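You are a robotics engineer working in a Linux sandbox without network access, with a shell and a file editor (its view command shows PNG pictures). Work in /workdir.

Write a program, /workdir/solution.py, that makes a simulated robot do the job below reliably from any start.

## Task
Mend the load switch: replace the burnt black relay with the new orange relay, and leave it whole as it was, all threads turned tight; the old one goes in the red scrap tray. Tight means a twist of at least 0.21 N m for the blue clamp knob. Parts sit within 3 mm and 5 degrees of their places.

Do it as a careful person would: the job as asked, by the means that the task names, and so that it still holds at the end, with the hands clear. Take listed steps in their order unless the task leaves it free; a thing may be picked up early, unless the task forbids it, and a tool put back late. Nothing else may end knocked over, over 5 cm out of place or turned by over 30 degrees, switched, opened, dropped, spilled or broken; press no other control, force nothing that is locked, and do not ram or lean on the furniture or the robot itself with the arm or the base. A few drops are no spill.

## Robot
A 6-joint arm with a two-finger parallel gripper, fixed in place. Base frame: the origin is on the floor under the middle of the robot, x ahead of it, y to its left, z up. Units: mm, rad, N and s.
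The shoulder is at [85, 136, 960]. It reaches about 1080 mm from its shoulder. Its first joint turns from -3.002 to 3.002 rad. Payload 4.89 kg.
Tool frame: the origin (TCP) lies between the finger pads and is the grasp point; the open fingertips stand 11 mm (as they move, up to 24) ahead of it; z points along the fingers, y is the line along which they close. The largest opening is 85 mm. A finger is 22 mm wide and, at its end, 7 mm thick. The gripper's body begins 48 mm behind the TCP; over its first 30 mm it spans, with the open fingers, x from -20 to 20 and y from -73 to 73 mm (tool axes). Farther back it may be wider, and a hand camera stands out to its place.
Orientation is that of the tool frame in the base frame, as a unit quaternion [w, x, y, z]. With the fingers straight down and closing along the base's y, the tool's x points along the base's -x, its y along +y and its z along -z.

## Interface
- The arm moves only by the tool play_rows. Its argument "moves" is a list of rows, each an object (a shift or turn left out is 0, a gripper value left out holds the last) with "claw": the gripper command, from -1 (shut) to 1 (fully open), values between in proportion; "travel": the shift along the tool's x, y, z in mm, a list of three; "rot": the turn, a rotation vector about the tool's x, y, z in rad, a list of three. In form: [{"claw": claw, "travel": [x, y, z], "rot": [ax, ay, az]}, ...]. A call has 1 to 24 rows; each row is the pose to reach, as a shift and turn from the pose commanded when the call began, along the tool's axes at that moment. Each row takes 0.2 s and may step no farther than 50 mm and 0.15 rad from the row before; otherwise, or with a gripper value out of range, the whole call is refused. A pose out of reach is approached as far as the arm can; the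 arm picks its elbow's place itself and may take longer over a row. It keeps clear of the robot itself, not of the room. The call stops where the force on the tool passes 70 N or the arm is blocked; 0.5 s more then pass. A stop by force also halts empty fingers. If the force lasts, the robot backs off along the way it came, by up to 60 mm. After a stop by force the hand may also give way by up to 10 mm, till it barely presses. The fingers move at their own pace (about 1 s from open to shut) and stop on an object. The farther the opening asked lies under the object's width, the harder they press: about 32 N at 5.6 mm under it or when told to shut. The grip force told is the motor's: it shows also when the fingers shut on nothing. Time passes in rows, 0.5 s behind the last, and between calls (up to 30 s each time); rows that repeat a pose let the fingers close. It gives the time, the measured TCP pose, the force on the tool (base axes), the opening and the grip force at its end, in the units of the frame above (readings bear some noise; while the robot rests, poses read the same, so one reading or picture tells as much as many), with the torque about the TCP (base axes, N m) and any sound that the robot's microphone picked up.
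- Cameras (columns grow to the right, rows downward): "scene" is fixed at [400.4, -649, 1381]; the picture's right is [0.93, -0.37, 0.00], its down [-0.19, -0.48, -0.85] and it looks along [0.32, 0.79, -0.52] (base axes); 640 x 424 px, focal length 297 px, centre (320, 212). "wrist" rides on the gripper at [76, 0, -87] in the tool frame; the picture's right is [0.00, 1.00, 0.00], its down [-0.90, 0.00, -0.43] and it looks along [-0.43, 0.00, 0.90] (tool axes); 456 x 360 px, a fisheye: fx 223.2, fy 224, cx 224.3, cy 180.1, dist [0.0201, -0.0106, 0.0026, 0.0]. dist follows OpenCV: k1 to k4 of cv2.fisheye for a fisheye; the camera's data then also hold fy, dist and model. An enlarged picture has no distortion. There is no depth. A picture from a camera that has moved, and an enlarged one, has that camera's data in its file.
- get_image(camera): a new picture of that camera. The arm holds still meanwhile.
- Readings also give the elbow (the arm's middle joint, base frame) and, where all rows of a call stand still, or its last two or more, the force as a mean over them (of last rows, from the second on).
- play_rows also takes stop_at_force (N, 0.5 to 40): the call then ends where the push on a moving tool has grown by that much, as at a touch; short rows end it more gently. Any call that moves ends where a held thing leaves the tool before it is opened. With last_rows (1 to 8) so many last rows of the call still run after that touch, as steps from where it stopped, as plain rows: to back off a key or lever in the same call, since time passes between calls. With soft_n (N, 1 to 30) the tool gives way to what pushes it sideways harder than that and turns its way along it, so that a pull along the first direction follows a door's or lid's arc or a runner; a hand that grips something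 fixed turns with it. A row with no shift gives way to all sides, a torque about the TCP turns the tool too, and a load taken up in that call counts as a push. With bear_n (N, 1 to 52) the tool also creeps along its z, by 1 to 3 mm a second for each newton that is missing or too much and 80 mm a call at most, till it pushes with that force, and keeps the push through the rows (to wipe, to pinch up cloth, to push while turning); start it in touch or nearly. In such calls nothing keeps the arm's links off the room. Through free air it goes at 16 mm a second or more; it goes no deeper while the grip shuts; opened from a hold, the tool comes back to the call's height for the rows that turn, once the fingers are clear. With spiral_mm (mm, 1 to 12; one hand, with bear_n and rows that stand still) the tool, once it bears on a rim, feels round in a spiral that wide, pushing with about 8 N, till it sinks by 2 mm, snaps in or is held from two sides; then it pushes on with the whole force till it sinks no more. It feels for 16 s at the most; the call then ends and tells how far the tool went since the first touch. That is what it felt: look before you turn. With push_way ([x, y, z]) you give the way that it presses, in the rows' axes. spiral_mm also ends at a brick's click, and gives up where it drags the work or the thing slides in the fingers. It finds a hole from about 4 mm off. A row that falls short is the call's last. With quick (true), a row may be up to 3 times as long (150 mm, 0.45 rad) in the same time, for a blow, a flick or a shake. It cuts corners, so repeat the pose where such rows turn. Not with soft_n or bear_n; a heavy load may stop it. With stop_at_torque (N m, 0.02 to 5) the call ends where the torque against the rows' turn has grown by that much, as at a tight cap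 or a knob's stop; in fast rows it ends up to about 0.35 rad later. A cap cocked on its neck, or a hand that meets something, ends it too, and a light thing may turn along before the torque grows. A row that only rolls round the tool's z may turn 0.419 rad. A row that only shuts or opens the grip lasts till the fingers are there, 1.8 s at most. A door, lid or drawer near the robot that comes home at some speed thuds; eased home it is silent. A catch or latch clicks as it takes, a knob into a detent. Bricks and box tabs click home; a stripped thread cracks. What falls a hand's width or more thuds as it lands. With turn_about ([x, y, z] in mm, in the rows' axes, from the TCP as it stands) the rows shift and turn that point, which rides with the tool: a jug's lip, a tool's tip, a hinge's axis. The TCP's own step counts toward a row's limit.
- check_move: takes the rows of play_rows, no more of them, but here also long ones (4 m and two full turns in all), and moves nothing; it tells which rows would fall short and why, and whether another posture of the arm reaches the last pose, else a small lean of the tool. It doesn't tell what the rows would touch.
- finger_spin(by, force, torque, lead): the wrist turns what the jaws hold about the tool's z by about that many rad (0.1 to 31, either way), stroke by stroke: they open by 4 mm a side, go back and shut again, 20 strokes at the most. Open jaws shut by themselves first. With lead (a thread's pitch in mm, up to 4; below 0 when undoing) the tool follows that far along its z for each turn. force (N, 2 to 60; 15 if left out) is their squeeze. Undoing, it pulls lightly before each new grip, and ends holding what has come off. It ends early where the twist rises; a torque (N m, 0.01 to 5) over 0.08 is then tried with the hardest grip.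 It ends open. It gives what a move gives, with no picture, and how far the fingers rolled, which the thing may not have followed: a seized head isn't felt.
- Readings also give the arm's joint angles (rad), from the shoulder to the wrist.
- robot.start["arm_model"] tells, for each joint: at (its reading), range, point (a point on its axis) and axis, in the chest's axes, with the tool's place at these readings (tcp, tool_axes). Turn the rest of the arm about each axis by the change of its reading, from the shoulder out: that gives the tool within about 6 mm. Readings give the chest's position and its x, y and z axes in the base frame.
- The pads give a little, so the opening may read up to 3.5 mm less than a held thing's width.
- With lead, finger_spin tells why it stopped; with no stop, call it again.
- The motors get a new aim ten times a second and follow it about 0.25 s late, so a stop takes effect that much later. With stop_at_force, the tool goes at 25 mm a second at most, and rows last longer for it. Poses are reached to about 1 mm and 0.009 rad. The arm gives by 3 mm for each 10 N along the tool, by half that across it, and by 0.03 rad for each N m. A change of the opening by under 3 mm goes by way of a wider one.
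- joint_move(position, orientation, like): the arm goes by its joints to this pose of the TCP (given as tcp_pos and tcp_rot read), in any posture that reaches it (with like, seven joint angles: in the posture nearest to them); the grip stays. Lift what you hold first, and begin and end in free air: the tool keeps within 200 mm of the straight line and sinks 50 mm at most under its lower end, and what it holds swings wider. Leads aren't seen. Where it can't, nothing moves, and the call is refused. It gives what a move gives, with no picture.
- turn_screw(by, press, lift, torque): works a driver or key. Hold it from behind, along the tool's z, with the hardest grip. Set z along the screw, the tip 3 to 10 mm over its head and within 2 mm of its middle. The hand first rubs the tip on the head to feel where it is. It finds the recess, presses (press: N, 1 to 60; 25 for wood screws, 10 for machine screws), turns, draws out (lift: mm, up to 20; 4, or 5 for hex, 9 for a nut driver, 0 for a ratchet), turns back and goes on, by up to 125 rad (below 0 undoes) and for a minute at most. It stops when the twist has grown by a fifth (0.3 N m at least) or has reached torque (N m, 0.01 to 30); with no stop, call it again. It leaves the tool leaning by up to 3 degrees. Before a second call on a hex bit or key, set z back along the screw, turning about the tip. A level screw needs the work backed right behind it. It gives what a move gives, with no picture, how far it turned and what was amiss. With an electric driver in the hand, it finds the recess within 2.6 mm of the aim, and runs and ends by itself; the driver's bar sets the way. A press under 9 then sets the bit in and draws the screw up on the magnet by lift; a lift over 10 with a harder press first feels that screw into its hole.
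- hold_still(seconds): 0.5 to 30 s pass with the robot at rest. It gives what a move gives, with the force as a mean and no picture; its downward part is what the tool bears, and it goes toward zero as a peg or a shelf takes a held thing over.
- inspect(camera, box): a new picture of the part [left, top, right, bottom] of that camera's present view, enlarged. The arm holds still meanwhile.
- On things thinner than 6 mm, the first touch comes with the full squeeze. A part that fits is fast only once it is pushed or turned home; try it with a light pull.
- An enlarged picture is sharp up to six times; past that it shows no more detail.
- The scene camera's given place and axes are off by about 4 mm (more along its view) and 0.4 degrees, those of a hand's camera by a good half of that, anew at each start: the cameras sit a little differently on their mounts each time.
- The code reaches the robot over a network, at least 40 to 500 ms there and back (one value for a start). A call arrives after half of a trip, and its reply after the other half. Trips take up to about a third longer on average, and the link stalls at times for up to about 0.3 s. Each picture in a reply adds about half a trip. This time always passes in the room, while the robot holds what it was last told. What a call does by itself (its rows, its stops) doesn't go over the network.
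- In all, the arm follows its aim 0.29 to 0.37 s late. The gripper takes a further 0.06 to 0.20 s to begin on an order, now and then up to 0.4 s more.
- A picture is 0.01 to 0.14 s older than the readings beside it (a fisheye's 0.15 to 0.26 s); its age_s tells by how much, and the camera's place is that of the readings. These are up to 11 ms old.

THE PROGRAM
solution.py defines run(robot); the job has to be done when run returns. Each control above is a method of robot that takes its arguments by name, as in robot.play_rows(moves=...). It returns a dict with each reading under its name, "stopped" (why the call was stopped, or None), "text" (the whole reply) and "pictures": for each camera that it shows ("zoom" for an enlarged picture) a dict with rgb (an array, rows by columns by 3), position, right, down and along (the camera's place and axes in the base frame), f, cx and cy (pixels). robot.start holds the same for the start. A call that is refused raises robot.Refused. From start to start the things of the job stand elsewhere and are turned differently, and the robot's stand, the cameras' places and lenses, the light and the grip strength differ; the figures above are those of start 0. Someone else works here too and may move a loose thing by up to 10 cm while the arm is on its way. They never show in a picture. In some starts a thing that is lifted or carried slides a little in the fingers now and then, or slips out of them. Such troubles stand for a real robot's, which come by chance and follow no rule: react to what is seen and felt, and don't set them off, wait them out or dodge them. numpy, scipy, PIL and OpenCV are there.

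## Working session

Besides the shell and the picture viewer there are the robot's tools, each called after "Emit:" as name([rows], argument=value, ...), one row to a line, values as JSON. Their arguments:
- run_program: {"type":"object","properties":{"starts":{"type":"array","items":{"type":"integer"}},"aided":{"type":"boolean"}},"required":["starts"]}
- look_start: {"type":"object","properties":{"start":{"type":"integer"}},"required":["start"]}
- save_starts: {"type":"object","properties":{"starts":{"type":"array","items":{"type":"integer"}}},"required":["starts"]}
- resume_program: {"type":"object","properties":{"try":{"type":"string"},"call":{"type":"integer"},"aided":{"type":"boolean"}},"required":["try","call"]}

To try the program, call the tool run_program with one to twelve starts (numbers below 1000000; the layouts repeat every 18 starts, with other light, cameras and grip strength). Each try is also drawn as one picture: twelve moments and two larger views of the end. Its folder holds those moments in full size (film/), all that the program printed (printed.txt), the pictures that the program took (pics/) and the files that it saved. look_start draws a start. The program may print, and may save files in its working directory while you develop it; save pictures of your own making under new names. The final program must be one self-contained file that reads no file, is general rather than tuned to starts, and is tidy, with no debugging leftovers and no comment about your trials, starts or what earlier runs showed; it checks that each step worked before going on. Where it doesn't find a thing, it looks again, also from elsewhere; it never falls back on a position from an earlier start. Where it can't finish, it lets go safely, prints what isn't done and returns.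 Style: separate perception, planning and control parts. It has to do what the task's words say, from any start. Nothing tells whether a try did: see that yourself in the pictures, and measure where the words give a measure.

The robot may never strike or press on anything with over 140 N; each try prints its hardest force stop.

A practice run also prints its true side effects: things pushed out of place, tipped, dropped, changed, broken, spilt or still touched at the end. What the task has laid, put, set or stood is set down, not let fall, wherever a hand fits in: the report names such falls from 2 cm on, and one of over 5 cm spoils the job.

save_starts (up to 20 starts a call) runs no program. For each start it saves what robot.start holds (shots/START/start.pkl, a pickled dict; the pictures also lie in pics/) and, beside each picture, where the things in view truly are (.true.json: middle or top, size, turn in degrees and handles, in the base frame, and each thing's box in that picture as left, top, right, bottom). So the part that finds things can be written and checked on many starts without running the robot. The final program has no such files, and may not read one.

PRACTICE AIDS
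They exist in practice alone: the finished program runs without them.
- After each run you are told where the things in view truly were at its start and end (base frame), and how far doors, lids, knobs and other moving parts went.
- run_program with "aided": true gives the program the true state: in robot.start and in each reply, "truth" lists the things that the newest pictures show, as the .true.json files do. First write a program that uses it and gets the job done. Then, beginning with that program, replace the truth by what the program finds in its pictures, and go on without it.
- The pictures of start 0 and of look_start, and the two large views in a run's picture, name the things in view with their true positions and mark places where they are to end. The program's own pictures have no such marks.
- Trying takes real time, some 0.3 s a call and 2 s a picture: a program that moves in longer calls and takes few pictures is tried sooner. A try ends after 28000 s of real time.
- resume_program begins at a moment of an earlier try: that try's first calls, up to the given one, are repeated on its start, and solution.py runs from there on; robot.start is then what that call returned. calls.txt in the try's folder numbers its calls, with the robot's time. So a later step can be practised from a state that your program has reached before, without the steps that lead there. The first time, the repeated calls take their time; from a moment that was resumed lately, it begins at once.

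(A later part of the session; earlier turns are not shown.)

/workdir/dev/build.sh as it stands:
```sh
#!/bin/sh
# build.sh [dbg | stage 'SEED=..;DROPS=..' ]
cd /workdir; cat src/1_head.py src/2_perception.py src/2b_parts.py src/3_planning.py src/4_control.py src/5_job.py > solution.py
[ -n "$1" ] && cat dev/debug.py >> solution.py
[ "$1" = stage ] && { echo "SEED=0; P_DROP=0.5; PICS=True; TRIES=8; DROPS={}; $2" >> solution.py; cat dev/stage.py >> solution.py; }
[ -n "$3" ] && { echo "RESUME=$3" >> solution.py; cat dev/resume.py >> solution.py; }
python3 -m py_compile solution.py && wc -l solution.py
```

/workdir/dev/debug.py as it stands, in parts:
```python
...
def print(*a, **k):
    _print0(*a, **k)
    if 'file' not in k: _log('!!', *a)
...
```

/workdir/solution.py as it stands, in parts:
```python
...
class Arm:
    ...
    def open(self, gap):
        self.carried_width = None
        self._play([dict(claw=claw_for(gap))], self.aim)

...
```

```bash
cd /workdir; cat src/4_control.py
```

```text
# ======================================================================================
# Control
# ======================================================================================

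def tool_pose(reply):
    w, x, y, z = reply['tcp_rot']
    return frame(reply['tcp_pos'], Rotation.from_quat([x, y, z, w]).as_rotvec())


def claw_for(gap):
    return float(np.clip(gap / 42.5 - 1, -1, 1))


class Arm:
    """Moves in base-frame poses. It keeps track of the commanded pose and checks each arrival."""

    MOST_ROWS = 24
    ROLL_ROW = 0.4
    GIVE = 0.45

    def __init__(self, robot):
        self.robot = robot
        self.reach = Reach(robot.start)
        self.carried_width = None
        self.sounds = ''
        self._read(robot.start)
        self.aim = self.pose

    def _read(self, reply):
        self.reply = reply
        self.pose = tool_pose(reply)
        self.angles = np.array(reply['joint angles'])
        self.gap = reply['finger_gap']
        self.force = np.array(reply['force'])
        self.twist = reply['moment'][2]
        self.sounds += str(reply.get('heard') or '')

    def _play(self, rows, end, **options):
        """Play rows that lead to the pose end. True if a stop that was asked for ended them."""
        self._read(self.robot.play_rows(moves=rows, **options))
        stopped = self.reply['stopped']
        self.aim = end
        if stopped or 'bear_n' in options or not self.is_at(end, 2.5, 0.02):
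            self.aim = self.pose
        if self.carried_width and (self.gap < self.carried_width - 5
                                   or 'left the tool' in (stopped or '')):
            raise Dropped('the part slipped out of the fingers')
        if stopped and not options:
            raise Trouble(f'the arm was stopped: {stopped}')
        if not stopped and 'bear_n' not in options and not self.is_at(end, 20, 0.1):
            raise Trouble('the arm fell short of its aim')
        return bool(stopped)

    def is_at(self, pose, distance, angle):
        miss = inverse(pose) @ self.pose
        return length(spot(miss)) < distance and length(turn_of(miss)) < angle

    def follow(self, poses, gap=None, **options):
        """Go through the poses, a row for each. True if a stop that was asked for ended it."""
        for first in range(0, len(poses), self.MOST_ROWS):
            chunk = poses[first:first + self.MOST_ROWS]
            rows = [dict(travel=spot(way).round(3).tolist(), rot=turn_of(way).round(5).tolist())
                    for way in inverse(self.aim) @ np.array(chunk)]
            if gap is not None:
                rows[0]['claw'] = claw_for(gap)
            if self._play(rows, chunk[-1], **options):
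                return True
        return False

    def _line(self, goal, step, rest, gap=None, **options):
        way = self.reach.way(self.aim, self.angles, goal, step)
        return self.follow(way + [goal] * rest, gap, **options)

    def move(self, goal, step=35, rest=2, gap=None):
        """Go straight to the pose through free air."""
        if not self.reach.allows(goal):
            raise Trouble('a pose is out of reach')
        self._line(goal, step, rest, gap)
        if not self.is_at(goal, 4, 0.03):
            self._line(goal, 10, 2)
        if not self.is_at(goal, 4, 0.03):
            raise Trouble('the arm fell short of its aim')

    def settle(self, goal, tolerance=0.7):
        """Trim the pose sideways until the readings agree with the goal."""
        for _ in range(2):
            if self.is_at(at_height(goal, self.pose[2, 3]), tolerance, 0.008):
                break
            self.aim = frame((spot(self.pose) - spot(self.aim)) * 0.7) @ self.aim
            self._line(goal, 5, 2)

    def orbit(self, centre, angle, sink):
        """Turn clockwise about the upright axis through the centre, sinking meanwhile."""
        self.follow([raised(swung(self.aim, centre, (0, 0, -angle * part)), -sink * part)
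                     for part in np.linspace(0, 1, int(abs(angle) / TURN_STEP) + 2)[1:]])

    def feel(self, goal, step, force=4):
        """Go slowly toward the pose. True if something was touched on the way."""
        return self._line(goal, step, 0, stop_at_force=force)

    def bear(self, force, **options):
        """Push straight down with this force, and then ease off."""
        self.follow([self.aim] * 6, bear_n=force, push_way=(-self.aim[2, :3]).tolist(), **options)
        self._line(raised(self.aim, max(self.force[2], 0) * self.GIVE), 10, 1)
        self.aim = self.pose

    def open(self, gap):
        self.carried_width = None
        self._play([dict(claw=claw_for(gap))], self.aim)

    def shut(self):
        """Shut the fingers and give the width of what is between them."""
        self._play([dict(claw=-1), dict(claw=-1)], self.aim)
        return self.gap

    def roll_room(self, way):
        """How far the wrist can still roll that way (+1 is clockwise from above)."""
        return max(way * (self.reach.limits[-1, int(way > 0)] - self.angles[-1]) - 0.2, 0.0)

    def roll(self, angle, advance=0.0, **options):
        """Roll about the tool's z while advancing along it. True if a stop ended it."""
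        count = int(np.ceil(max(abs(angle) / self.ROLL_ROW, 1e-6)))
        rows = [dict(travel=[0, 0, advance * part], rot=[0, 0, angle * part])
                for part in np.arange(1, count + 1) / count]
        return self._play(rows + rows[-1:] * (count > 1), self.aim @ level((0, 0, advance), angle),
                          **options)


class Eye:
    """The hand camera, with its place tied to the arm's own readings."""

    def __init__(self, robot, arm):
        self.robot, self.arm = robot, arm
        picture = robot.start['pictures']['wrist']
        self.gains = white_balance(picture['rgb'])
        self.first = View(picture, self.gains, arm.pose)
        self.offsets = [picture['position'] - place(arm.pose, CAMERA_MOUNT)]
        self.mount_error = np.zeros(6)

    def _view(self, reply):
        picture = next(iter(reply['pictures'].values()))
        tool = self.arm.pose
        self.offsets.append(picture['position'] - place(tool, CAMERA_MOUNT))
        offset = np.median(self.offsets, 0)
        tool = frame(self.offsets[-1] - offset) @ tool
        return View(picture, self.gains, tool, offset).remount(self.mount_error)

    def wide(self):
        return self._view(self.robot.get_image(camera='wrist'))

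    def zoom(self, points, margin=8):
        """An enlarged picture of the points."""
        pixels = self.first.project(place(self.first.tool @ inverse(self.arm.pose), points))
        low, high = pixels.min(0), pixels.max(0)
        half = np.minimum(max((high - low).max() / 2 + margin, 38), self.first.size / 2)
        centre = np.clip((low + high) / 2, half, self.first.size - half)
        box = [int(value) for value in (*(centre - half), *(centre + half))]
        return self._view(self.robot.inspect(camera='wrist', box=box))
```

```bash
cd /workdir; cat src/5_job.py
```

```text
# ======================================================================================
# The job
# ======================================================================================

WANTED_TWIST, TWIST_STEP = 0.35, 0.13
KNOB_GAP = 41


class Pilot:
    """Knows where things are and takes the hand over them."""

    def __init__(self, robot):
        self.robot = robot
        self.arm = Arm(robot)
        self.eye = Eye(robot, self.arm)
        self.reach = self.arm.reach
        self.switch = self.room = self.tray = None
        self.loose = {}
        self.misses = 0
        self.held = self.grip = self.lost_at = None

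    @property
    def bench(self):
        return self.switch.bench if self.switch else BENCH_HEIGHT

    @property
    def work_yaw(self):
        """The tool's heading for work on the switch: the fingers close across the bar."""
        yaw = yaw_of(self.switch.pose)
        outward = self.reach.bearing(self.switch.point())
        return yaw if abs(wrap(yaw - outward)) > 0.8 else yaw + np.pi

    @property
    def handy_yaw(self):
        """A heading for work on the bench, with the camera toward the robot."""
        inward = self.reach.bearing(self.switch.point()) + np.pi
        return self.work_yaw + wrap(inward - self.work_yaw) / 2

    def blocks(self, but=None):
        """The known obstacles, as boxes, for a hand that goes for the given part."""
        loose = [part.block(pose) for part, pose in self.loose.items() if part is not but]
        return self.switch.blocks() + loose + [self.tray] * (but is BURNT_RELAY)

    def load(self):
        """Points on the hand and on what it holds, in the tool frame."""
        hand = hand_points(self.arm.gap)
        return np.vstack([hand, place(self.grip, box_points(self.held.size))]) if self.held else hand

    def hover(self, pose):
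        """A pose over this one at which the hand and its load pass over the switch."""
        return self.reach.hover(pose, self.load(), self.bench + KNOB_SEAT + KNOB.height + 9)

    def fly(self, goal, gap=None):
        """Go over everything to the pose, or to above it if it is a low one."""
        start, goal = self.hover(self.arm.aim), self.hover(goal)
        if start[2, 3] > self.arm.aim[2, 3] + 2:
            self.arm.move(start, step=20, rest=0)
        for pose in (start, goal):
            if pose[2, 2] > -0.9:
                self.arm.move(self.hover(pointing_down(spot(pose), yaw_of(pose))), rest=0)
        self.arm.move(goal, gap=None if self.held else gap)

    def carry(self, goal):
        """Take the held part to just over the pose. It is kept low, so that no fall is a long one."""
        start = self.arm.aim
        way = self.reach.way(start, self.arm.angles, at_height(goal, start[2, 3]), 8,
                             front_lane(self.switch, spot(start), spot(goal)))
        way = keep_low([start, *way], self.load(), self.blocks(), self.bench)
        if not self.reach.allows(*way[::3]) or self.arm.follow(way + way[-1:], stop_at_force=6):
            self.fly(goal)

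    def seat_tool(self, lift=0.0):
        """Tool pose that holds the part at this height over its seat."""
        return tool_for(self.held, self.switch.seat(self.held, lift), self.grip, self.work_yaw)

    def descend(self, goal):
        """Come down to the pose, feeling for things on the bench. True if one was touched."""
        headroom = place(goal, self.load())[:, 2].min() - self.bench
        self.arm.move(raised(goal, max(0, 45 - headroom)), step=25)
        return headroom < 45 and self.arm.feel(goal, 5, 5)


class Scout(Pilot):
    """Looks for things."""

    def view_from(self, point, yaw, height, lean=(0, 0, 0)):
        pose = swung(pointing_down((*point[:2], self.bench + height), yaw), point, lean)
        self.fly(self.reach.viewpoint(pose), 85)

    def survey(self, point, turn=0.0):
        """A wide picture of the bench around the point, from the robot's side."""
        self.view_from(point, self.reach.bearing(point) + np.pi + turn, 200)
        return self.eye.wide()

    def search(self, point):
        """Wide pictures from over the point and then from around it."""
        for turn in (0, np.pi / 2, -np.pi / 2):
            yield self.survey(point, turn)
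        for x in (-170, 170, -300):
            yield self.survey(self.switch.point(x))

    def find_switch(self):
        """Find the switch and calibrate the hand camera on its screws."""
        picture = next(iter(self.robot.get_image(camera='scene')['pictures'].values()))
        hints = switch_hints(View(picture, white_balance(picture['rgb'])))[:3]
        sweep = [(750 * np.cos(a), 750 * np.sin(a), 0) for a in (0, 0.45, 0.9, 1.35, -0.45, -0.9)]
        for point in hints + sweep:
            guess = spot_switch(self.survey(np.array([*point[:2], self.bench])), self.bench)
            if guess is not None:
                break
        else:
            raise Trouble('the switch is nowhere to be seen')
        self.switch, views = Switch(guess), []
        yaw, along = self.work_yaw, guess[:3, 0]
        toward_robot = wrap(self.reach.bearing(spot(guess)) + np.pi - yaw)
        for turn, shift, height, lean in ((np.pi, 0, 150, 0), (toward_robot, 50, 160, 0),
                                          (0, 60, 160, 0.35), (0, 0, 145, 0)):
            self.view_from(self.switch.point(0, shift, 150), yaw + turn, height, along * lean)
            views.append(self.eye.zoom(place(guess, SCREWS), 14))
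        self.switch.pose, self.eye.mount_error = calibrate(views, guess)
        self.lost_at = self.switch.pose

    def over_switch(self, x=0.0):
        """Go over the switch, or over a held part's seat, and update its pose. Gives the picture."""
        for _ in range(3):
            if self.held:
                self.carry(self.seat_tool())
            else:
                self.fly(pointing_down(self.switch.point(x), self.work_yaw), 60)
            view = self.eye.zoom(place(self.switch.pose, SCREWS))
            pose = fit_switch(view, self.switch.pose)
            if pose is not None:
                self.switch.pose = pose
                return view
            poses = (spot_switch(wide, self.bench) for wide in self.search(self.switch.point()))
            self.switch.pose = next((pose for pose in poses if pose is not None), self.switch.pose)
        raise Trouble('the switch cannot be made out')

    def look_round(self):
        """Map the bare bench and note where the new relay stands."""
        view = self.survey(self.switch.point())
        self.room = bare_bench(view, self.switch.pose)
        if self.held is not NEW_RELAY and NEW_RELAY not in self.switch.mounted:
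            for pose in spot_part(view, NEW_RELAY, self.switch)[:1]:
                self.loose[NEW_RELAY] = pose

    def find_tray(self):
        """Make out the scrap tray from over it. True if the burnt relay lies in it."""
        rough = (red_tray(view, self.switch) for view in self.search(self.switch.point()))
        for pose, _ in filter(None, chain([self.tray], rough)):
            self.view_from(spot(pose), self.work_yaw, 140)
            view = self.eye.wide()
            tray = red_tray(view, self.switch)
            if tray and length(spot(tray[0]) - spot(pose)) > 30:
                self.view_from(spot(tray[0]), self.work_yaw, 140)
                view = self.eye.wide()
                tray = red_tray(view, self.switch)
            if tray:
                self.tray = tray
                return holds_scrap(view, tray)
        raise Trouble('the scrap tray is nowhere to be seen')

    def sightings(self, part):
        """Rough poses of a loose part: where it was last, then from one picture after another."""
        if part in self.loose:
            yield self.loose[part]
        around = spot(self.loose.get(part, self.lost_at))
        for view in self.search(around):
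            if part is BURNT_RELAY:
                below = at_height(self.arm.pose @ frame((30, 0, 0)), self.bench)
                view = self.eye.zoom(place(below, circle(8) * 110))
            if part is BAR:
                yield from spot_bar(view, around, self.switch)
            else:
                yield from spot_part(view, part, self.switch)[:2]

    def look_at(self, part, pose):
        """The part's exact pose if it lies about there, else None. Troubles vary the viewpoint."""
        yaw = self.handy_yaw + (0, 0, 1.3, -1.3)[self.misses % 4]
        if part is BAR:
            yaw = yaw_of(pose) + np.pi * round(wrap(yaw - yaw_of(pose)) / np.pi)
        self.view_from(spot(pose), yaw, max(130, pose[2, 3] - self.bench + 80))
        view = self.eye.zoom(place(pose, part.hull), 20)
        if part is BAR:
            pose = fit_bar(view, chain([pose], bar_lookalikes(view, pose, self.bench)), 12, 0.08)
        else:
            pose = fit_resting(view, part, self.switch)
        self.misses += pose is None
        return pose

    def locate(self, part):
        """Find the loose part and note its exact pose."""
        for rough in self.sightings(part):
            pose = self.look_at(part, rough)
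            if pose is not None and length(spot(pose) - spot(rough)) > 20:
                pose = self.look_at(part, pose)
            if pose is not None:
                self.loose[part] = pose
                return pose
        raise Trouble(f'the {part.name} is nowhere to be seen')


class Handler(Scout):
    """Takes parts up and puts them down."""

    def close_on(self, part, pose, tool):
        """Come down to the tool pose with open fingers and grip the part."""
        width = width_across(part, pose, tool)
        rise = place(pose, part.hull)[:, 2].max() + 8 - place(tool, hand_points(width))[:, 2].min()
        spare = 2 * clearance(place(tool, hand_points(width)), self.blocks(part)) - 3
        self.arm.open(width + np.clip(spare, LEAST_SPARE, MOST_SPARE))
        if self.descend(raised(tool, rise)):
            raise Trouble(f'the fingers met something over the {part.name}')
        if part in self.loose:
            seen = refit(self.eye.zoom(place(pose, part.hull), 14), part, pose)
            if seen is None:
                raise Trouble(f'the {part.name} is no longer where it was')
            seen = at_height(seen, pose[2, 3])
            pose, tool = seen, frame(spot(seen) - spot(pose)) @ tool
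        self.arm.settle(raised(tool, rise), 0.9)
        if self.arm.feel(tool, 3, 6) and self.arm.pose[2, 3] > tool[2, 3] + 3:
            raise Trouble(f'the fingers met something beside the {part.name}')
        width = width_across(part, squeezed(part, inverse(tool) @ pose), np.eye(4))
        gap = self.arm.shut()
        if not any(-4 < gap - side < 1.8 for side in (part.size if part is BURNT_RELAY else [width])):
            raise Trouble(f'the fingers did not get the {part.name}')
        self.hold(part, pose)

    def hold(self, part, pose):
        self.held, self.grip = part, squeezed(part, inverse(self.arm.pose) @ pose)
        self.arm.carried_width = self.arm.gap
        self.loose.pop(part, None)
        self.switch.mounted.discard(part)

    def let_go(self):
        self.held = self.grip = None
        self.arm.open(self.arm.gap + MOST_SPARE)

    def leave_mounted(self):
        self.switch.mounted.add(self.held)
        self.let_go()

    def gauge(self):
        """See how the held part sits in the fingers now. True if it could be made out."""
        view = self.eye.zoom(place(self.arm.pose @ self.grip, self.held.hull), 14)
        grip = fit_held(view, self.held, self.grip, self.arm.gap)
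        if grip is not None:
            self.grip = grip
        return grip is not None

    def pick_up(self, part, pose):
        tool = plan_grasp(part, pose, self.reach, self.blocks(part), self.handy_yaw)
        if tool is None and part is BAR:
            self.push_bar_out()
            pose = self.locate(part)
            tool = plan_grasp(part, pose, self.reach, self.blocks(part), self.handy_yaw)
        if tool is None:
            raise Trouble(f'the fingers cannot get at the {part.name}')
        self.fly(tool, 60)
        self.close_on(part, pose, tool)

    def push_bar_out(self):
        push = plan_push(self.loose[BAR], self.switch, self.reach, self.blocks(BAR))
        if push is None:
            raise Trouble('the fingers cannot get at the clamp bar')
        start, end = push
        self.fly(start)
        self.arm.open(0)
        if self.descend(raised(start, 12)) or self.arm.feel(start, 3):
            raise Trouble('the fingers met something at the end of the clamp bar')
        self.arm.feel(end, 3, 8)
        shift = spot(self.arm.pose) - spot(start)
        self.arm.move(frame((spot(start) - spot(end)) / 12) @ self.arm.aim)
        self.loose[BAR] = frame(shift * 0.8) @ self.loose[BAR]

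    def set_down(self, target):
        """Carry the held part to the target and let go once it stands there."""
        part = self.held
        self.carry(target @ inverse(self.grip))
        doubt = 12 if part is not BURNT_RELAY and self.gauge() else 35
        tool = target @ inverse(self.grip)
        touched = self.arm.feel(raised(tool, 8), 4, 5) or self.arm.feel(raised(tool, -10), 1.5, 3)
        if not touched or self.arm.pose[2, 3] > tool[2, 3] + doubt:
            self.room = None
            raise Trouble(f'the {part.name} found no firm place')
        self.loose[part] = at_height(self.arm.pose @ self.grip, target[2, 3])
        self.let_go()

    def parking(self, part, grip):
        """A free place for the part; the one for the knob leaves room for the bar."""
        blocks = self.blocks(part)
        if part is KNOB and BAR in self.switch.mounted:
            seat = self.switch.seat(BAR)
            blocks.append((self.parking(BAR, inverse(grasp(BAR, seat, self.work_yaw)) @ seat),
                           BAR.size))
        liked = self.switch.point({KNOB: 60, BAR: 0}.get(part, -130), -90)
        return plan_parking(part, grip, self.room, blocks, self.reach, self.work_yaw, liked)

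    def park(self):
        """Put the held part down on the bare bench."""
        if self.room is None:
            self.look_round()
        self.set_down(self.parking(self.held, self.grip))

    def put_aside(self, part):
        """See to it that a part that has come off lies on the bench, clear of the switch."""
        if self.held is not part:
            pose = self.locate(part)
            if underside(part, pose) < self.bench + 8 and pose[2, 3] < self.bench + 16:
                return
            self.pick_up(part, pose)
        self.park()

    def fetch(self, part):
        """Take a fresh grip on the part, fit for mounting; put it down in between as needed."""
        for _ in range(5):
            if self.held:
                self.park()
            self.pick_up(part, self.locate(part))
            if is_fit_to_mount(part, self.grip):
                return
        raise Trouble(f'the {part.name} cannot be gripped upright')

    def draw_off(self, part, rise, force):
        """Grip a part that sits on the switch and draw it up, with no more than this force."""
        seat = self.switch.seat(part)
        tool = grasp(part, seat, self.work_yaw)
        self.close_on(part, seat, tool)
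        if self.arm.feel(raised(self.arm.aim, rise), 2.5, force):
            self.arm.feel(tool, 2.5, force + 5)
            self.leave_mounted()
            raise Trouble(f'the {part.name} sticks in its place')

    def insert(self, entry, lift=0.0):
        """Lower the held part to lift above its seat. It meets its guides entry higher."""
        part = self.held
        self.over_switch()
        self.gauge()
        tool = self.seat_tool(lift)
        self.arm.feel(at_height(tool, self.arm.aim[2, 3]), 3)
        self.arm.sounds = ''

        def is_home():
            return self.arm.pose[2, 3] < tool[2, 3] + 2.5 or 'snap' in self.arm.sounds

        if not self.arm.feel(raised(tool, entry + 3), 3):
            self.arm.settle(raised(tool, entry + 3))
            self.arm.feel(raised(tool, -4), 1.2)
        if not is_home():
            self.arm.bear(8, spiral_mm=4)
        if not is_home():
            raise Trouble(f'the {part.name} does not go into its place')

    def back_off(self):
        """Come up from whatever the hand was at, opening it unless it carries a part."""
        if not self.held:
            self.arm.open(max(self.arm.gap + 6, 30))
        self.arm.move(self.hover(self.arm.aim), step=20, rest=0)

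    # ---- The knob on its thread ------------------------------------------------------

    def knob_tool(self, lift, yaw):
        """Tool pose for gripping the knob that is this far above its seat."""
        return grasp(KNOB, self.switch.seat(KNOB, np.clip(lift, 0, THREAD_LENGTH)), yaw)

    def straddle_knob(self, lift):
        """Bring the open fingers down on both sides of the knob on its stud."""
        self.over_switch()
        tool = self.knob_tool(lift, self.work_yaw)
        self.arm.move(raised(tool, 20), gap=KNOB_GAP)
        self.arm.settle(raised(tool, 20))
        if self.arm.feel(tool, 3, 6):
            raise Trouble('the fingers met something on the way to the knob')

    def regrip_knob(self, way, lift):
        """Take a fresh grip on the knob to turn it that way (+1 is clockwise)."""
        self.arm.open(KNOB_GAP)
        sink = self.arm.aim[2, 3] - self.knob_tool(lift, 0)[2, 3]
        self.arm.roll(-way * self.arm.roll_room(-way), sink)
        self.arm.settle(self.knob_tool(lift, yaw_of(self.arm.aim)), 0.9)
        if not 26 < self.arm.shut() < 32:
            raise Trouble('the knob is not on its stud')

    def spin_knob(self, way, **options):
        """Turn the gripped knob as far as the wrist goes. Gives how far its thread has lifted it."""
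        before, angle = self.arm.angles[-1], way * self.arm.roll_room(way)
        self.arm.roll(angle, angle / (2 * np.pi) * THREAD_PITCH, **options)
        return (before - self.arm.angles[-1]) / (2 * np.pi) * THREAD_PITCH

    def knob_is_caught(self):
        """Pull lightly on the gripped knob; one that is off its thread comes up."""
        start = self.arm.aim
        caught = self.arm.feel(raised(start, 4), 1, 4)
        if caught:
            self.arm.move(at_height(self.arm.aim, start[2, 3]), rest=0)
        return caught

    def unscrew_knob(self):
        self.straddle_knob(self.switch.knob_lift)
        for _ in range(14):
            self.regrip_knob(-1, self.switch.knob_lift)
            self.switch.knob_lift += self.spin_knob(-1)
            if self.switch.knob_lift > THREAD_LENGTH - 1 and not self.knob_is_caught():
                self.hold(KNOB, self.switch.seat(KNOB, THREAD_LENGTH + 4.5))
                return
        raise Trouble('the knob does not come off')

    def start_knob(self):
        """Set the held knob on its stud and turn it until the thread holds it."""
        self.insert(STUD_TOP - THREAD_START, THREAD_LENGTH)
        angle = min(self.arm.roll_room(1), 4.5)
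        sink = angle / (2 * np.pi) * THREAD_PITCH
        self.arm.orbit(self.switch.point(), angle, sink + 0.5)
        if not self.knob_is_caught():
            raise Trouble('the knob does not catch its thread')
        self.switch.knob_lift = THREAD_LENGTH - sink
        self.leave_mounted()

    def screw_knob_down(self):
        """Spin the knob until it resists, then go on in small steps. Gives the twist reached."""
        twists = [0.0] * 3
        self.straddle_knob(self.switch.knob_lift)
        for _ in range(12):
            self.regrip_knob(1, self.switch.knob_lift)
            if max(twists[-3:]) < 0.12:
                self.switch.knob_lift += self.spin_knob(1, stop_at_torque=0.12)
            while self.arm.roll_room(1) > TWIST_STEP:
                self.arm.roll(TWIST_STEP)
                self.switch.knob_lift -= TWIST_STEP / (2 * np.pi) * THREAD_PITCH
                twists.append(self.arm.twist)
                if np.mean(twists[-3:]) >= WANTED_TWIST:
                    self.arm.open(KNOB_GAP)
                    return np.mean(twists[-3:])
        raise Trouble('the knob does not get tight')


class Job(Handler):
    """The steps of the repair. Each can be begun again from wherever it was broken off."""

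    def remove_knob(self):
        if KNOB in self.switch.mounted:
            self.look_round()
            self.unscrew_knob()
        self.put_aside(KNOB)

    def remove_bar(self):
        if BAR in self.switch.mounted:
            self.look_round()
            self.over_switch()
            self.draw_off(BAR, STUD_TOP - BAR_SEAT + 3, 10)
        self.put_aside(BAR)

    def pull_burnt_relay(self):
        if BURNT_RELAY not in self.switch.mounted:
            return
        self.find_tray()
        orange = socket_colours(self.over_switch(20), self.switch.pose)
        if (orange < 0.5 * orange.max()).sum() != 1:
            raise Trouble('the burnt relay cannot be told from the others')
        self.switch.socket = SOCKETS[orange.argmin()]
        self.draw_off(BURNT_RELAY, SOCKET_DEPTH + 8, 25)

    def scrap_burnt_relay(self):
        for _ in range(3):
            if self.held:
                self.set_down(plan_scrapping(self.tray, self.grip, self.reach, self.work_yaw))
            if self.find_tray():
                return
            self.pick_up(BURNT_RELAY, self.locate(BURNT_RELAY))
        raise Trouble('the burnt relay does not come to lie in the tray')

    def mount_new_relay(self):
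        self.fetch(NEW_RELAY)
        self.insert(SOCKET_DEPTH)
        self.arm.bear(12)
        self.leave_mounted()

    def mount_bar(self):
        self.fetch(BAR)
        self.insert(STUD_TOP - BAR_SEAT)
        self.leave_mounted()

    def mount_knob(self):
        if KNOB not in self.switch.mounted:
            self.fetch(KNOB)
            self.start_knob()
        twist = self.screw_knob_down()
        if self.switch.knob_lift > 1.5:
            self.back_off()
            self.unscrew_knob()
            raise Trouble('the knob binds before it is down on the bar')
        print(f'The knob is tight with {twist:.2f} N m.')

    def free_hand(self):
        """Put down what is held: in a free place or, failing that, on what is under it."""
        if self.held and not self.misses:
            self.park()
        elif self.held:
            self.arm.feel(at_height(self.arm.aim, self.bench), 3)
            self.let_go()
        self.back_off()

    def withdraw(self):
        if self.switch:
            self.survey(self.switch.point())

    def attempt(self, step, tries=6):
        """Do the step, backing off and beginning again after each trouble. True if it is done."""
        for count in range(tries):
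            self.misses = count
            try:
                if count:
                    self.back_off()
                step()
                return True
            except (Trouble, self.robot.Refused) as trouble:
                print(f'{title(step)}: {trouble}')
                if isinstance(trouble, Dropped):
                    self.held, self.grip, self.lost_at = None, None, self.arm.pose
        return False

    def mend(self):
        """Go through the steps. Only a relay that missed the tray does not hold up the rest."""
        undone, can_go_on = [], True
        for step in (self.find_switch, self.remove_knob, self.remove_bar, self.pull_burnt_relay,
                     self.scrap_burnt_relay, self.mount_new_relay, self.mount_bar, self.mount_knob):
            if not can_go_on:
                undone.append(step)
            elif not self.attempt(step):
                undone.append(step)
                can_go_on = self.attempt(self.free_hand, 3) and step == self.scrap_burnt_relay
        self.attempt(self.withdraw, 2)
        print('Not done: ' + ', '.join(map(title, undone)) if undone else 'The switch is mended.')


def title(step):
    return step.__name__.replace('_', ' ')


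def run(robot):
    Job(robot).mend()
```

```bash
cd /workdir; dev/build.sh; awk 'length>100 {print FILENAME": "FNR": "length}' src/*.py; python3 - <<'E'
import ast,re,collections
s=open('solution.py').read()
t=ast.parse(s)
names=set()
for n in ast.walk(t):
    if isinstance(n,(ast.FunctionDef,ast.ClassDef)): names.add(n.name)
    if isinstance(n,ast.Assign):
        for tg in n.targets:
            for m in ast.walk(tg):
                if isinstance(m,ast.Name) and m.id.isupper(): names.add(m.id)
                if isinstance(m,ast.Attribute): names.add(m.attr)
    if isinstance(n,ast.AnnAssign): names.add(n.target.id)
for k in sorted(names):
    c=len(re.findall(r'\b'+k+r'\b',s))
    if c<=1: print('unused',k,c)
E
python3 -m pyflakes solution.py 2>&1 | head; cat dev/stage.py; cat dev/debug.py
```

```text
1837 solution.py
src/2_perception.py: 97: 101
src/2_perception.py: 263: 105
src/2b_parts.py: 97: 105
src/2b_parts.py: 104: 102
src/2b_parts.py: 105: 103
src/3_planning.py: 84: 103
src/3_planning.py: 115: 102
src/3_planning.py: 173: 102
src/3_planning.py: 267: 102
src/5_job.py: 47: 101
src/5_job.py: 64: 102
src/5_job.py: 124: 101
src/5_job.py: 225: 102
src/5_job.py: 385: 101
unused __call__ 1
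python3.13: No module named pyflakes


# ---- staged drops (dev only): the harness opens the fingers in the middle of a carry ----
_S = dict(rng=None, left={})
_ga0 = _Proxy.__getattr__
def _ga(self, name):
    g = _ga0(self, name)
    if name != 'play_rows': return g
    def h(**k):
        j = _L['job']; rows = k['moves']
        if _S['rng'] is None: _S['rng'] = np.random.default_rng(SEED + int(self.start['pictures']['wrist']['rgb'].sum()) % 100000)
        rng = _S['rng']; names = [f.name for f in _tb.extract_stack()]
        key = _L['step']
        if j.held and ('move' in names or 'carry' in names) and len(rows) >= 2 and _S['left'].setdefault(key, DROPS.get(key, 0)) > 0 and rng.random() < P_DROP * len(rows) / 24:
            _S['left'][key] -= 1
            i = int(rng.integers(0, max(1, len(rows) - 1)))
            rows = [dict(r) for r in rows]; rows[i]['claw'] = claw_for(j.arm.gap + 14)
            g(**dict(k, moves=rows[:i + 4])); g(moves=[dict(travel=(-j.arm.aim[2, :3] * -t).tolist()) for t in (25, 45)]); r = g(moves=[dict(claw=-1)])
            _S['dropped'] = j.held
            return r
        return g(**k)
    return h
_Proxy.__getattr__ = _ga
_bo0 = Job.back_off
def _bo(self):
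    _bo0(self)
    part = _S.pop('dropped', None)
    if part:
        self.survey(spot(self.lost_at))
        ts = [t for t in self.robot.get_image(camera='wrist')['truth'] if 'centre' in t and {KNOB: 'blue clamp', BAR: 'clamp bar', NEW_RELAY: 'orange relay', BURNT_RELAY: 'burnt'}[part] in t['name']]
        ts = [t for t in ts if part is not NEW_RELAY or min(length(np.array(t['centre']) - spot(T)) for T in self.switch.relays()) > 5]
        print('DROP', part.name, [(_uv(t['centre']).round().tolist(), t['yaw'] + 45, t['tilt']) for t in ts])
        if ts and PICS:
            c = np.array(ts[0]['centre'])
            for turn in (0, 1.2):
                def staged():
                    self.view_from(c, self.handy_yaw + turn, max(130, c[2] - self.bench + 80))
                    self.eye.zoom(c + box_corners((30, 30, 30)) * (5 if part is BAR else 1), 20)
                staged()
Job.back_off = _bo
def _att(self, step, n=None):
    if step.__name__ == globals().get('UNTIL'): raise SystemError('until')
    return _at(self, step, n or TRIES)
Job.attempt = _att
_pu0 = Handler.put_aside
def _pu(self, part):
    _pu0(self, part)
    while globals().get('LOOP') and _S['left'].get(_L['step'], 0) > 0:
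        self.fetch(part); self.carry(self.seat_tool()); self.room = None; self.park()
Handler.put_aside = _pu


# ---- dev only ----
import pickle as _pk, traceback as _tb
np.set_printoptions(precision=1, suppress=True, linewidth=200)
_L = dict(job=None, n=0, calls=0, f=None, c=0, states={}, step=None)
def _log(*a):
    if _L['f'] is None: _L['f'] = open('log.txt', 'w')
    print(*a, file=_L['f'], flush=True)
def _uv(p):
    j = _L['job']
    return np.asarray(p) if j.switch is None else place(inverse(j.switch.pose), p)
def _ps(T):
    if T is None: return 'None'
    return '%s y%.1f t%.1f' % (spot(T), np.degrees(yaw_of(T)), np.degrees(np.arccos(np.clip(T[2, 2], -1, 1))))
_play0 = Arm._play
def _play(self, rows, end, **o):
    _L['calls'] += 1
    if _L['calls'] > 2500: raise SystemError('too many calls')
    try: return _play0(self, rows, end, **o)
    finally:
        r = self.reply; m = inverse(end) @ self.pose
        _log('  c%d %6.1f %s n%d' % (_L['c'], r['clock'], '>'.join([f.name for f in _tb.extract_stack()[:-1] if f.name[0] != '_' and f.name != 'follow'][-2:]), len(rows)), _uv(spot(self.pose)), 'y%.0f' % np.degrees(yaw_of(self.pose)), 'e', spot(m), 'F', self.force, 'M%.2f' % r['moment'][2], 'g', r['finger_gap'], r.get('heard') or '', (r['stopped'] or '').replace('the force on the tool changed by as much as was asked', 'TOUCH').split('; the commanded pose')[0][:200], [l for l in r['text'].split('\n') if l.split(':')[0] not in ('clock', 'tcp_pos', 'tcp_rot', 'force', 'moment', 'finger_gap', 'gripper_force', 'joint angles', 'elbow', 'chest position', 'chest axes', 'stopped', 'heard')] if 'bear_n' in o else '')
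Arm._play = _play
_view0 = Eye._view
def _view(self, reply):
    v = _view0(self, reply); j = _L['job']; _L['n'] += 1
    who = [f.name for f in _tb.extract_stack()[:-1] if f.name[0] != '_' and f.name not in ('zoom', 'wide')][-1]
    name = 'v%03d_%s' % (_L['n'], who)
    _pk.dump(dict(pic=next(iter(reply['pictures'].values())), tool=v.tool, offset=np.median(self.offsets, 0), gains=self.gains, mount=self.mount_error, switch=j.switch and j.switch.pose, state=j.switch and (j.switch.socket, [p.name for p in j.switch.mounted]), held=j.held and j.held.name, grip=j.grip, truth=reply.get('truth'), gap=j.arm.gap), open(name + '.pkl', 'wb'))
    _log(name, [(t['name'][:7], t.get('centre'), t.get('yaw'), t.get('tilt')) for t in reply.get('truth') or [] if 'centre' in t and who in ('gauge', 'look_at', 'close_on') and length((np.array(t['centre']) - spot(v.tool))[:2]) < 45 and t['name'][:4] != 'load'])
    return v
Eye._view = _view
def _wrap(name, show):
    f = globals()[name]
    def g(*a, **k):
        r = f(*a, **k); _log('   ', name, show(r, *a)); return r
    globals()[name] = g
_wrap('calibrate', lambda r, *a: (_ps(r[0]), r[1] * [1, 1, 1, 1e3, 1e3, 1e3]))
_wrap('fit_switch', lambda r, *a: _ps(r))
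_wrap('fit_resting', lambda r, *a: _ps(r))
_wrap('refit', lambda r, *a: _ps(r))
_wrap('fit_bar', lambda r, *a: _ps(r))
_wrap('fit_held', lambda r, v, p, g, gap: (_ps(g), '->', _ps(r), 'world', r is not None and _ps(v.tool @ r)))
_at0 = Job.attempt
def _at(self, step, *a):
    _L['job'] = self; _L['step'] = step.__name__; _log('==', step.__name__); return _at0(self, step, *a)
Job.attempt = _at
_print0 = print
def print(*a, **k):
    _print0(*a, **k)
    if 'file' not in k: _log('!!', *a)
def _snap():
    j = _L['job']
    if j is None or j.switch is None: return
    s = j.switch
    _L['states'][_L['c']] = dict(step=_L['step'], pose=s.pose.copy(), socket=s.socket, lift=s.knob_lift, mounted=[p.name for p in s.mounted], loose={p.name: T.copy() for p, T in j.loose.items()}, held=j.held and j.held.name, grip=None if j.grip is None else j.grip.copy(), aim=j.arm.aim.copy(), offsets=list(j.eye.offsets), mount=j.eye.mount_error.copy())
class _Proxy:
    def __init__(self, robot): self._r = robot; self.start = robot.start; self.Refused = robot.Refused
    def __getattr__(self, name):
        f = getattr(self._r, name)
        def g(**k):
            _snap(); _L['c'] += 1
            return f(**k)
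        return g
_run0 = run
def run(robot):
    robot = _Proxy(robot)
    try: _run0(robot)
    except Exception: print(_tb.format_exc()[-600:] if 'until' not in _tb.format_exc()[-10:] else '')
    _snap(); _pk.dump(dict(start=robot.start, states=_L['states']), open('states.bin', 'wb'))
    print('END t', _L['job'].arm.reply['clock'], 'calls', _L['c'], 'pics', _L['n'])
```

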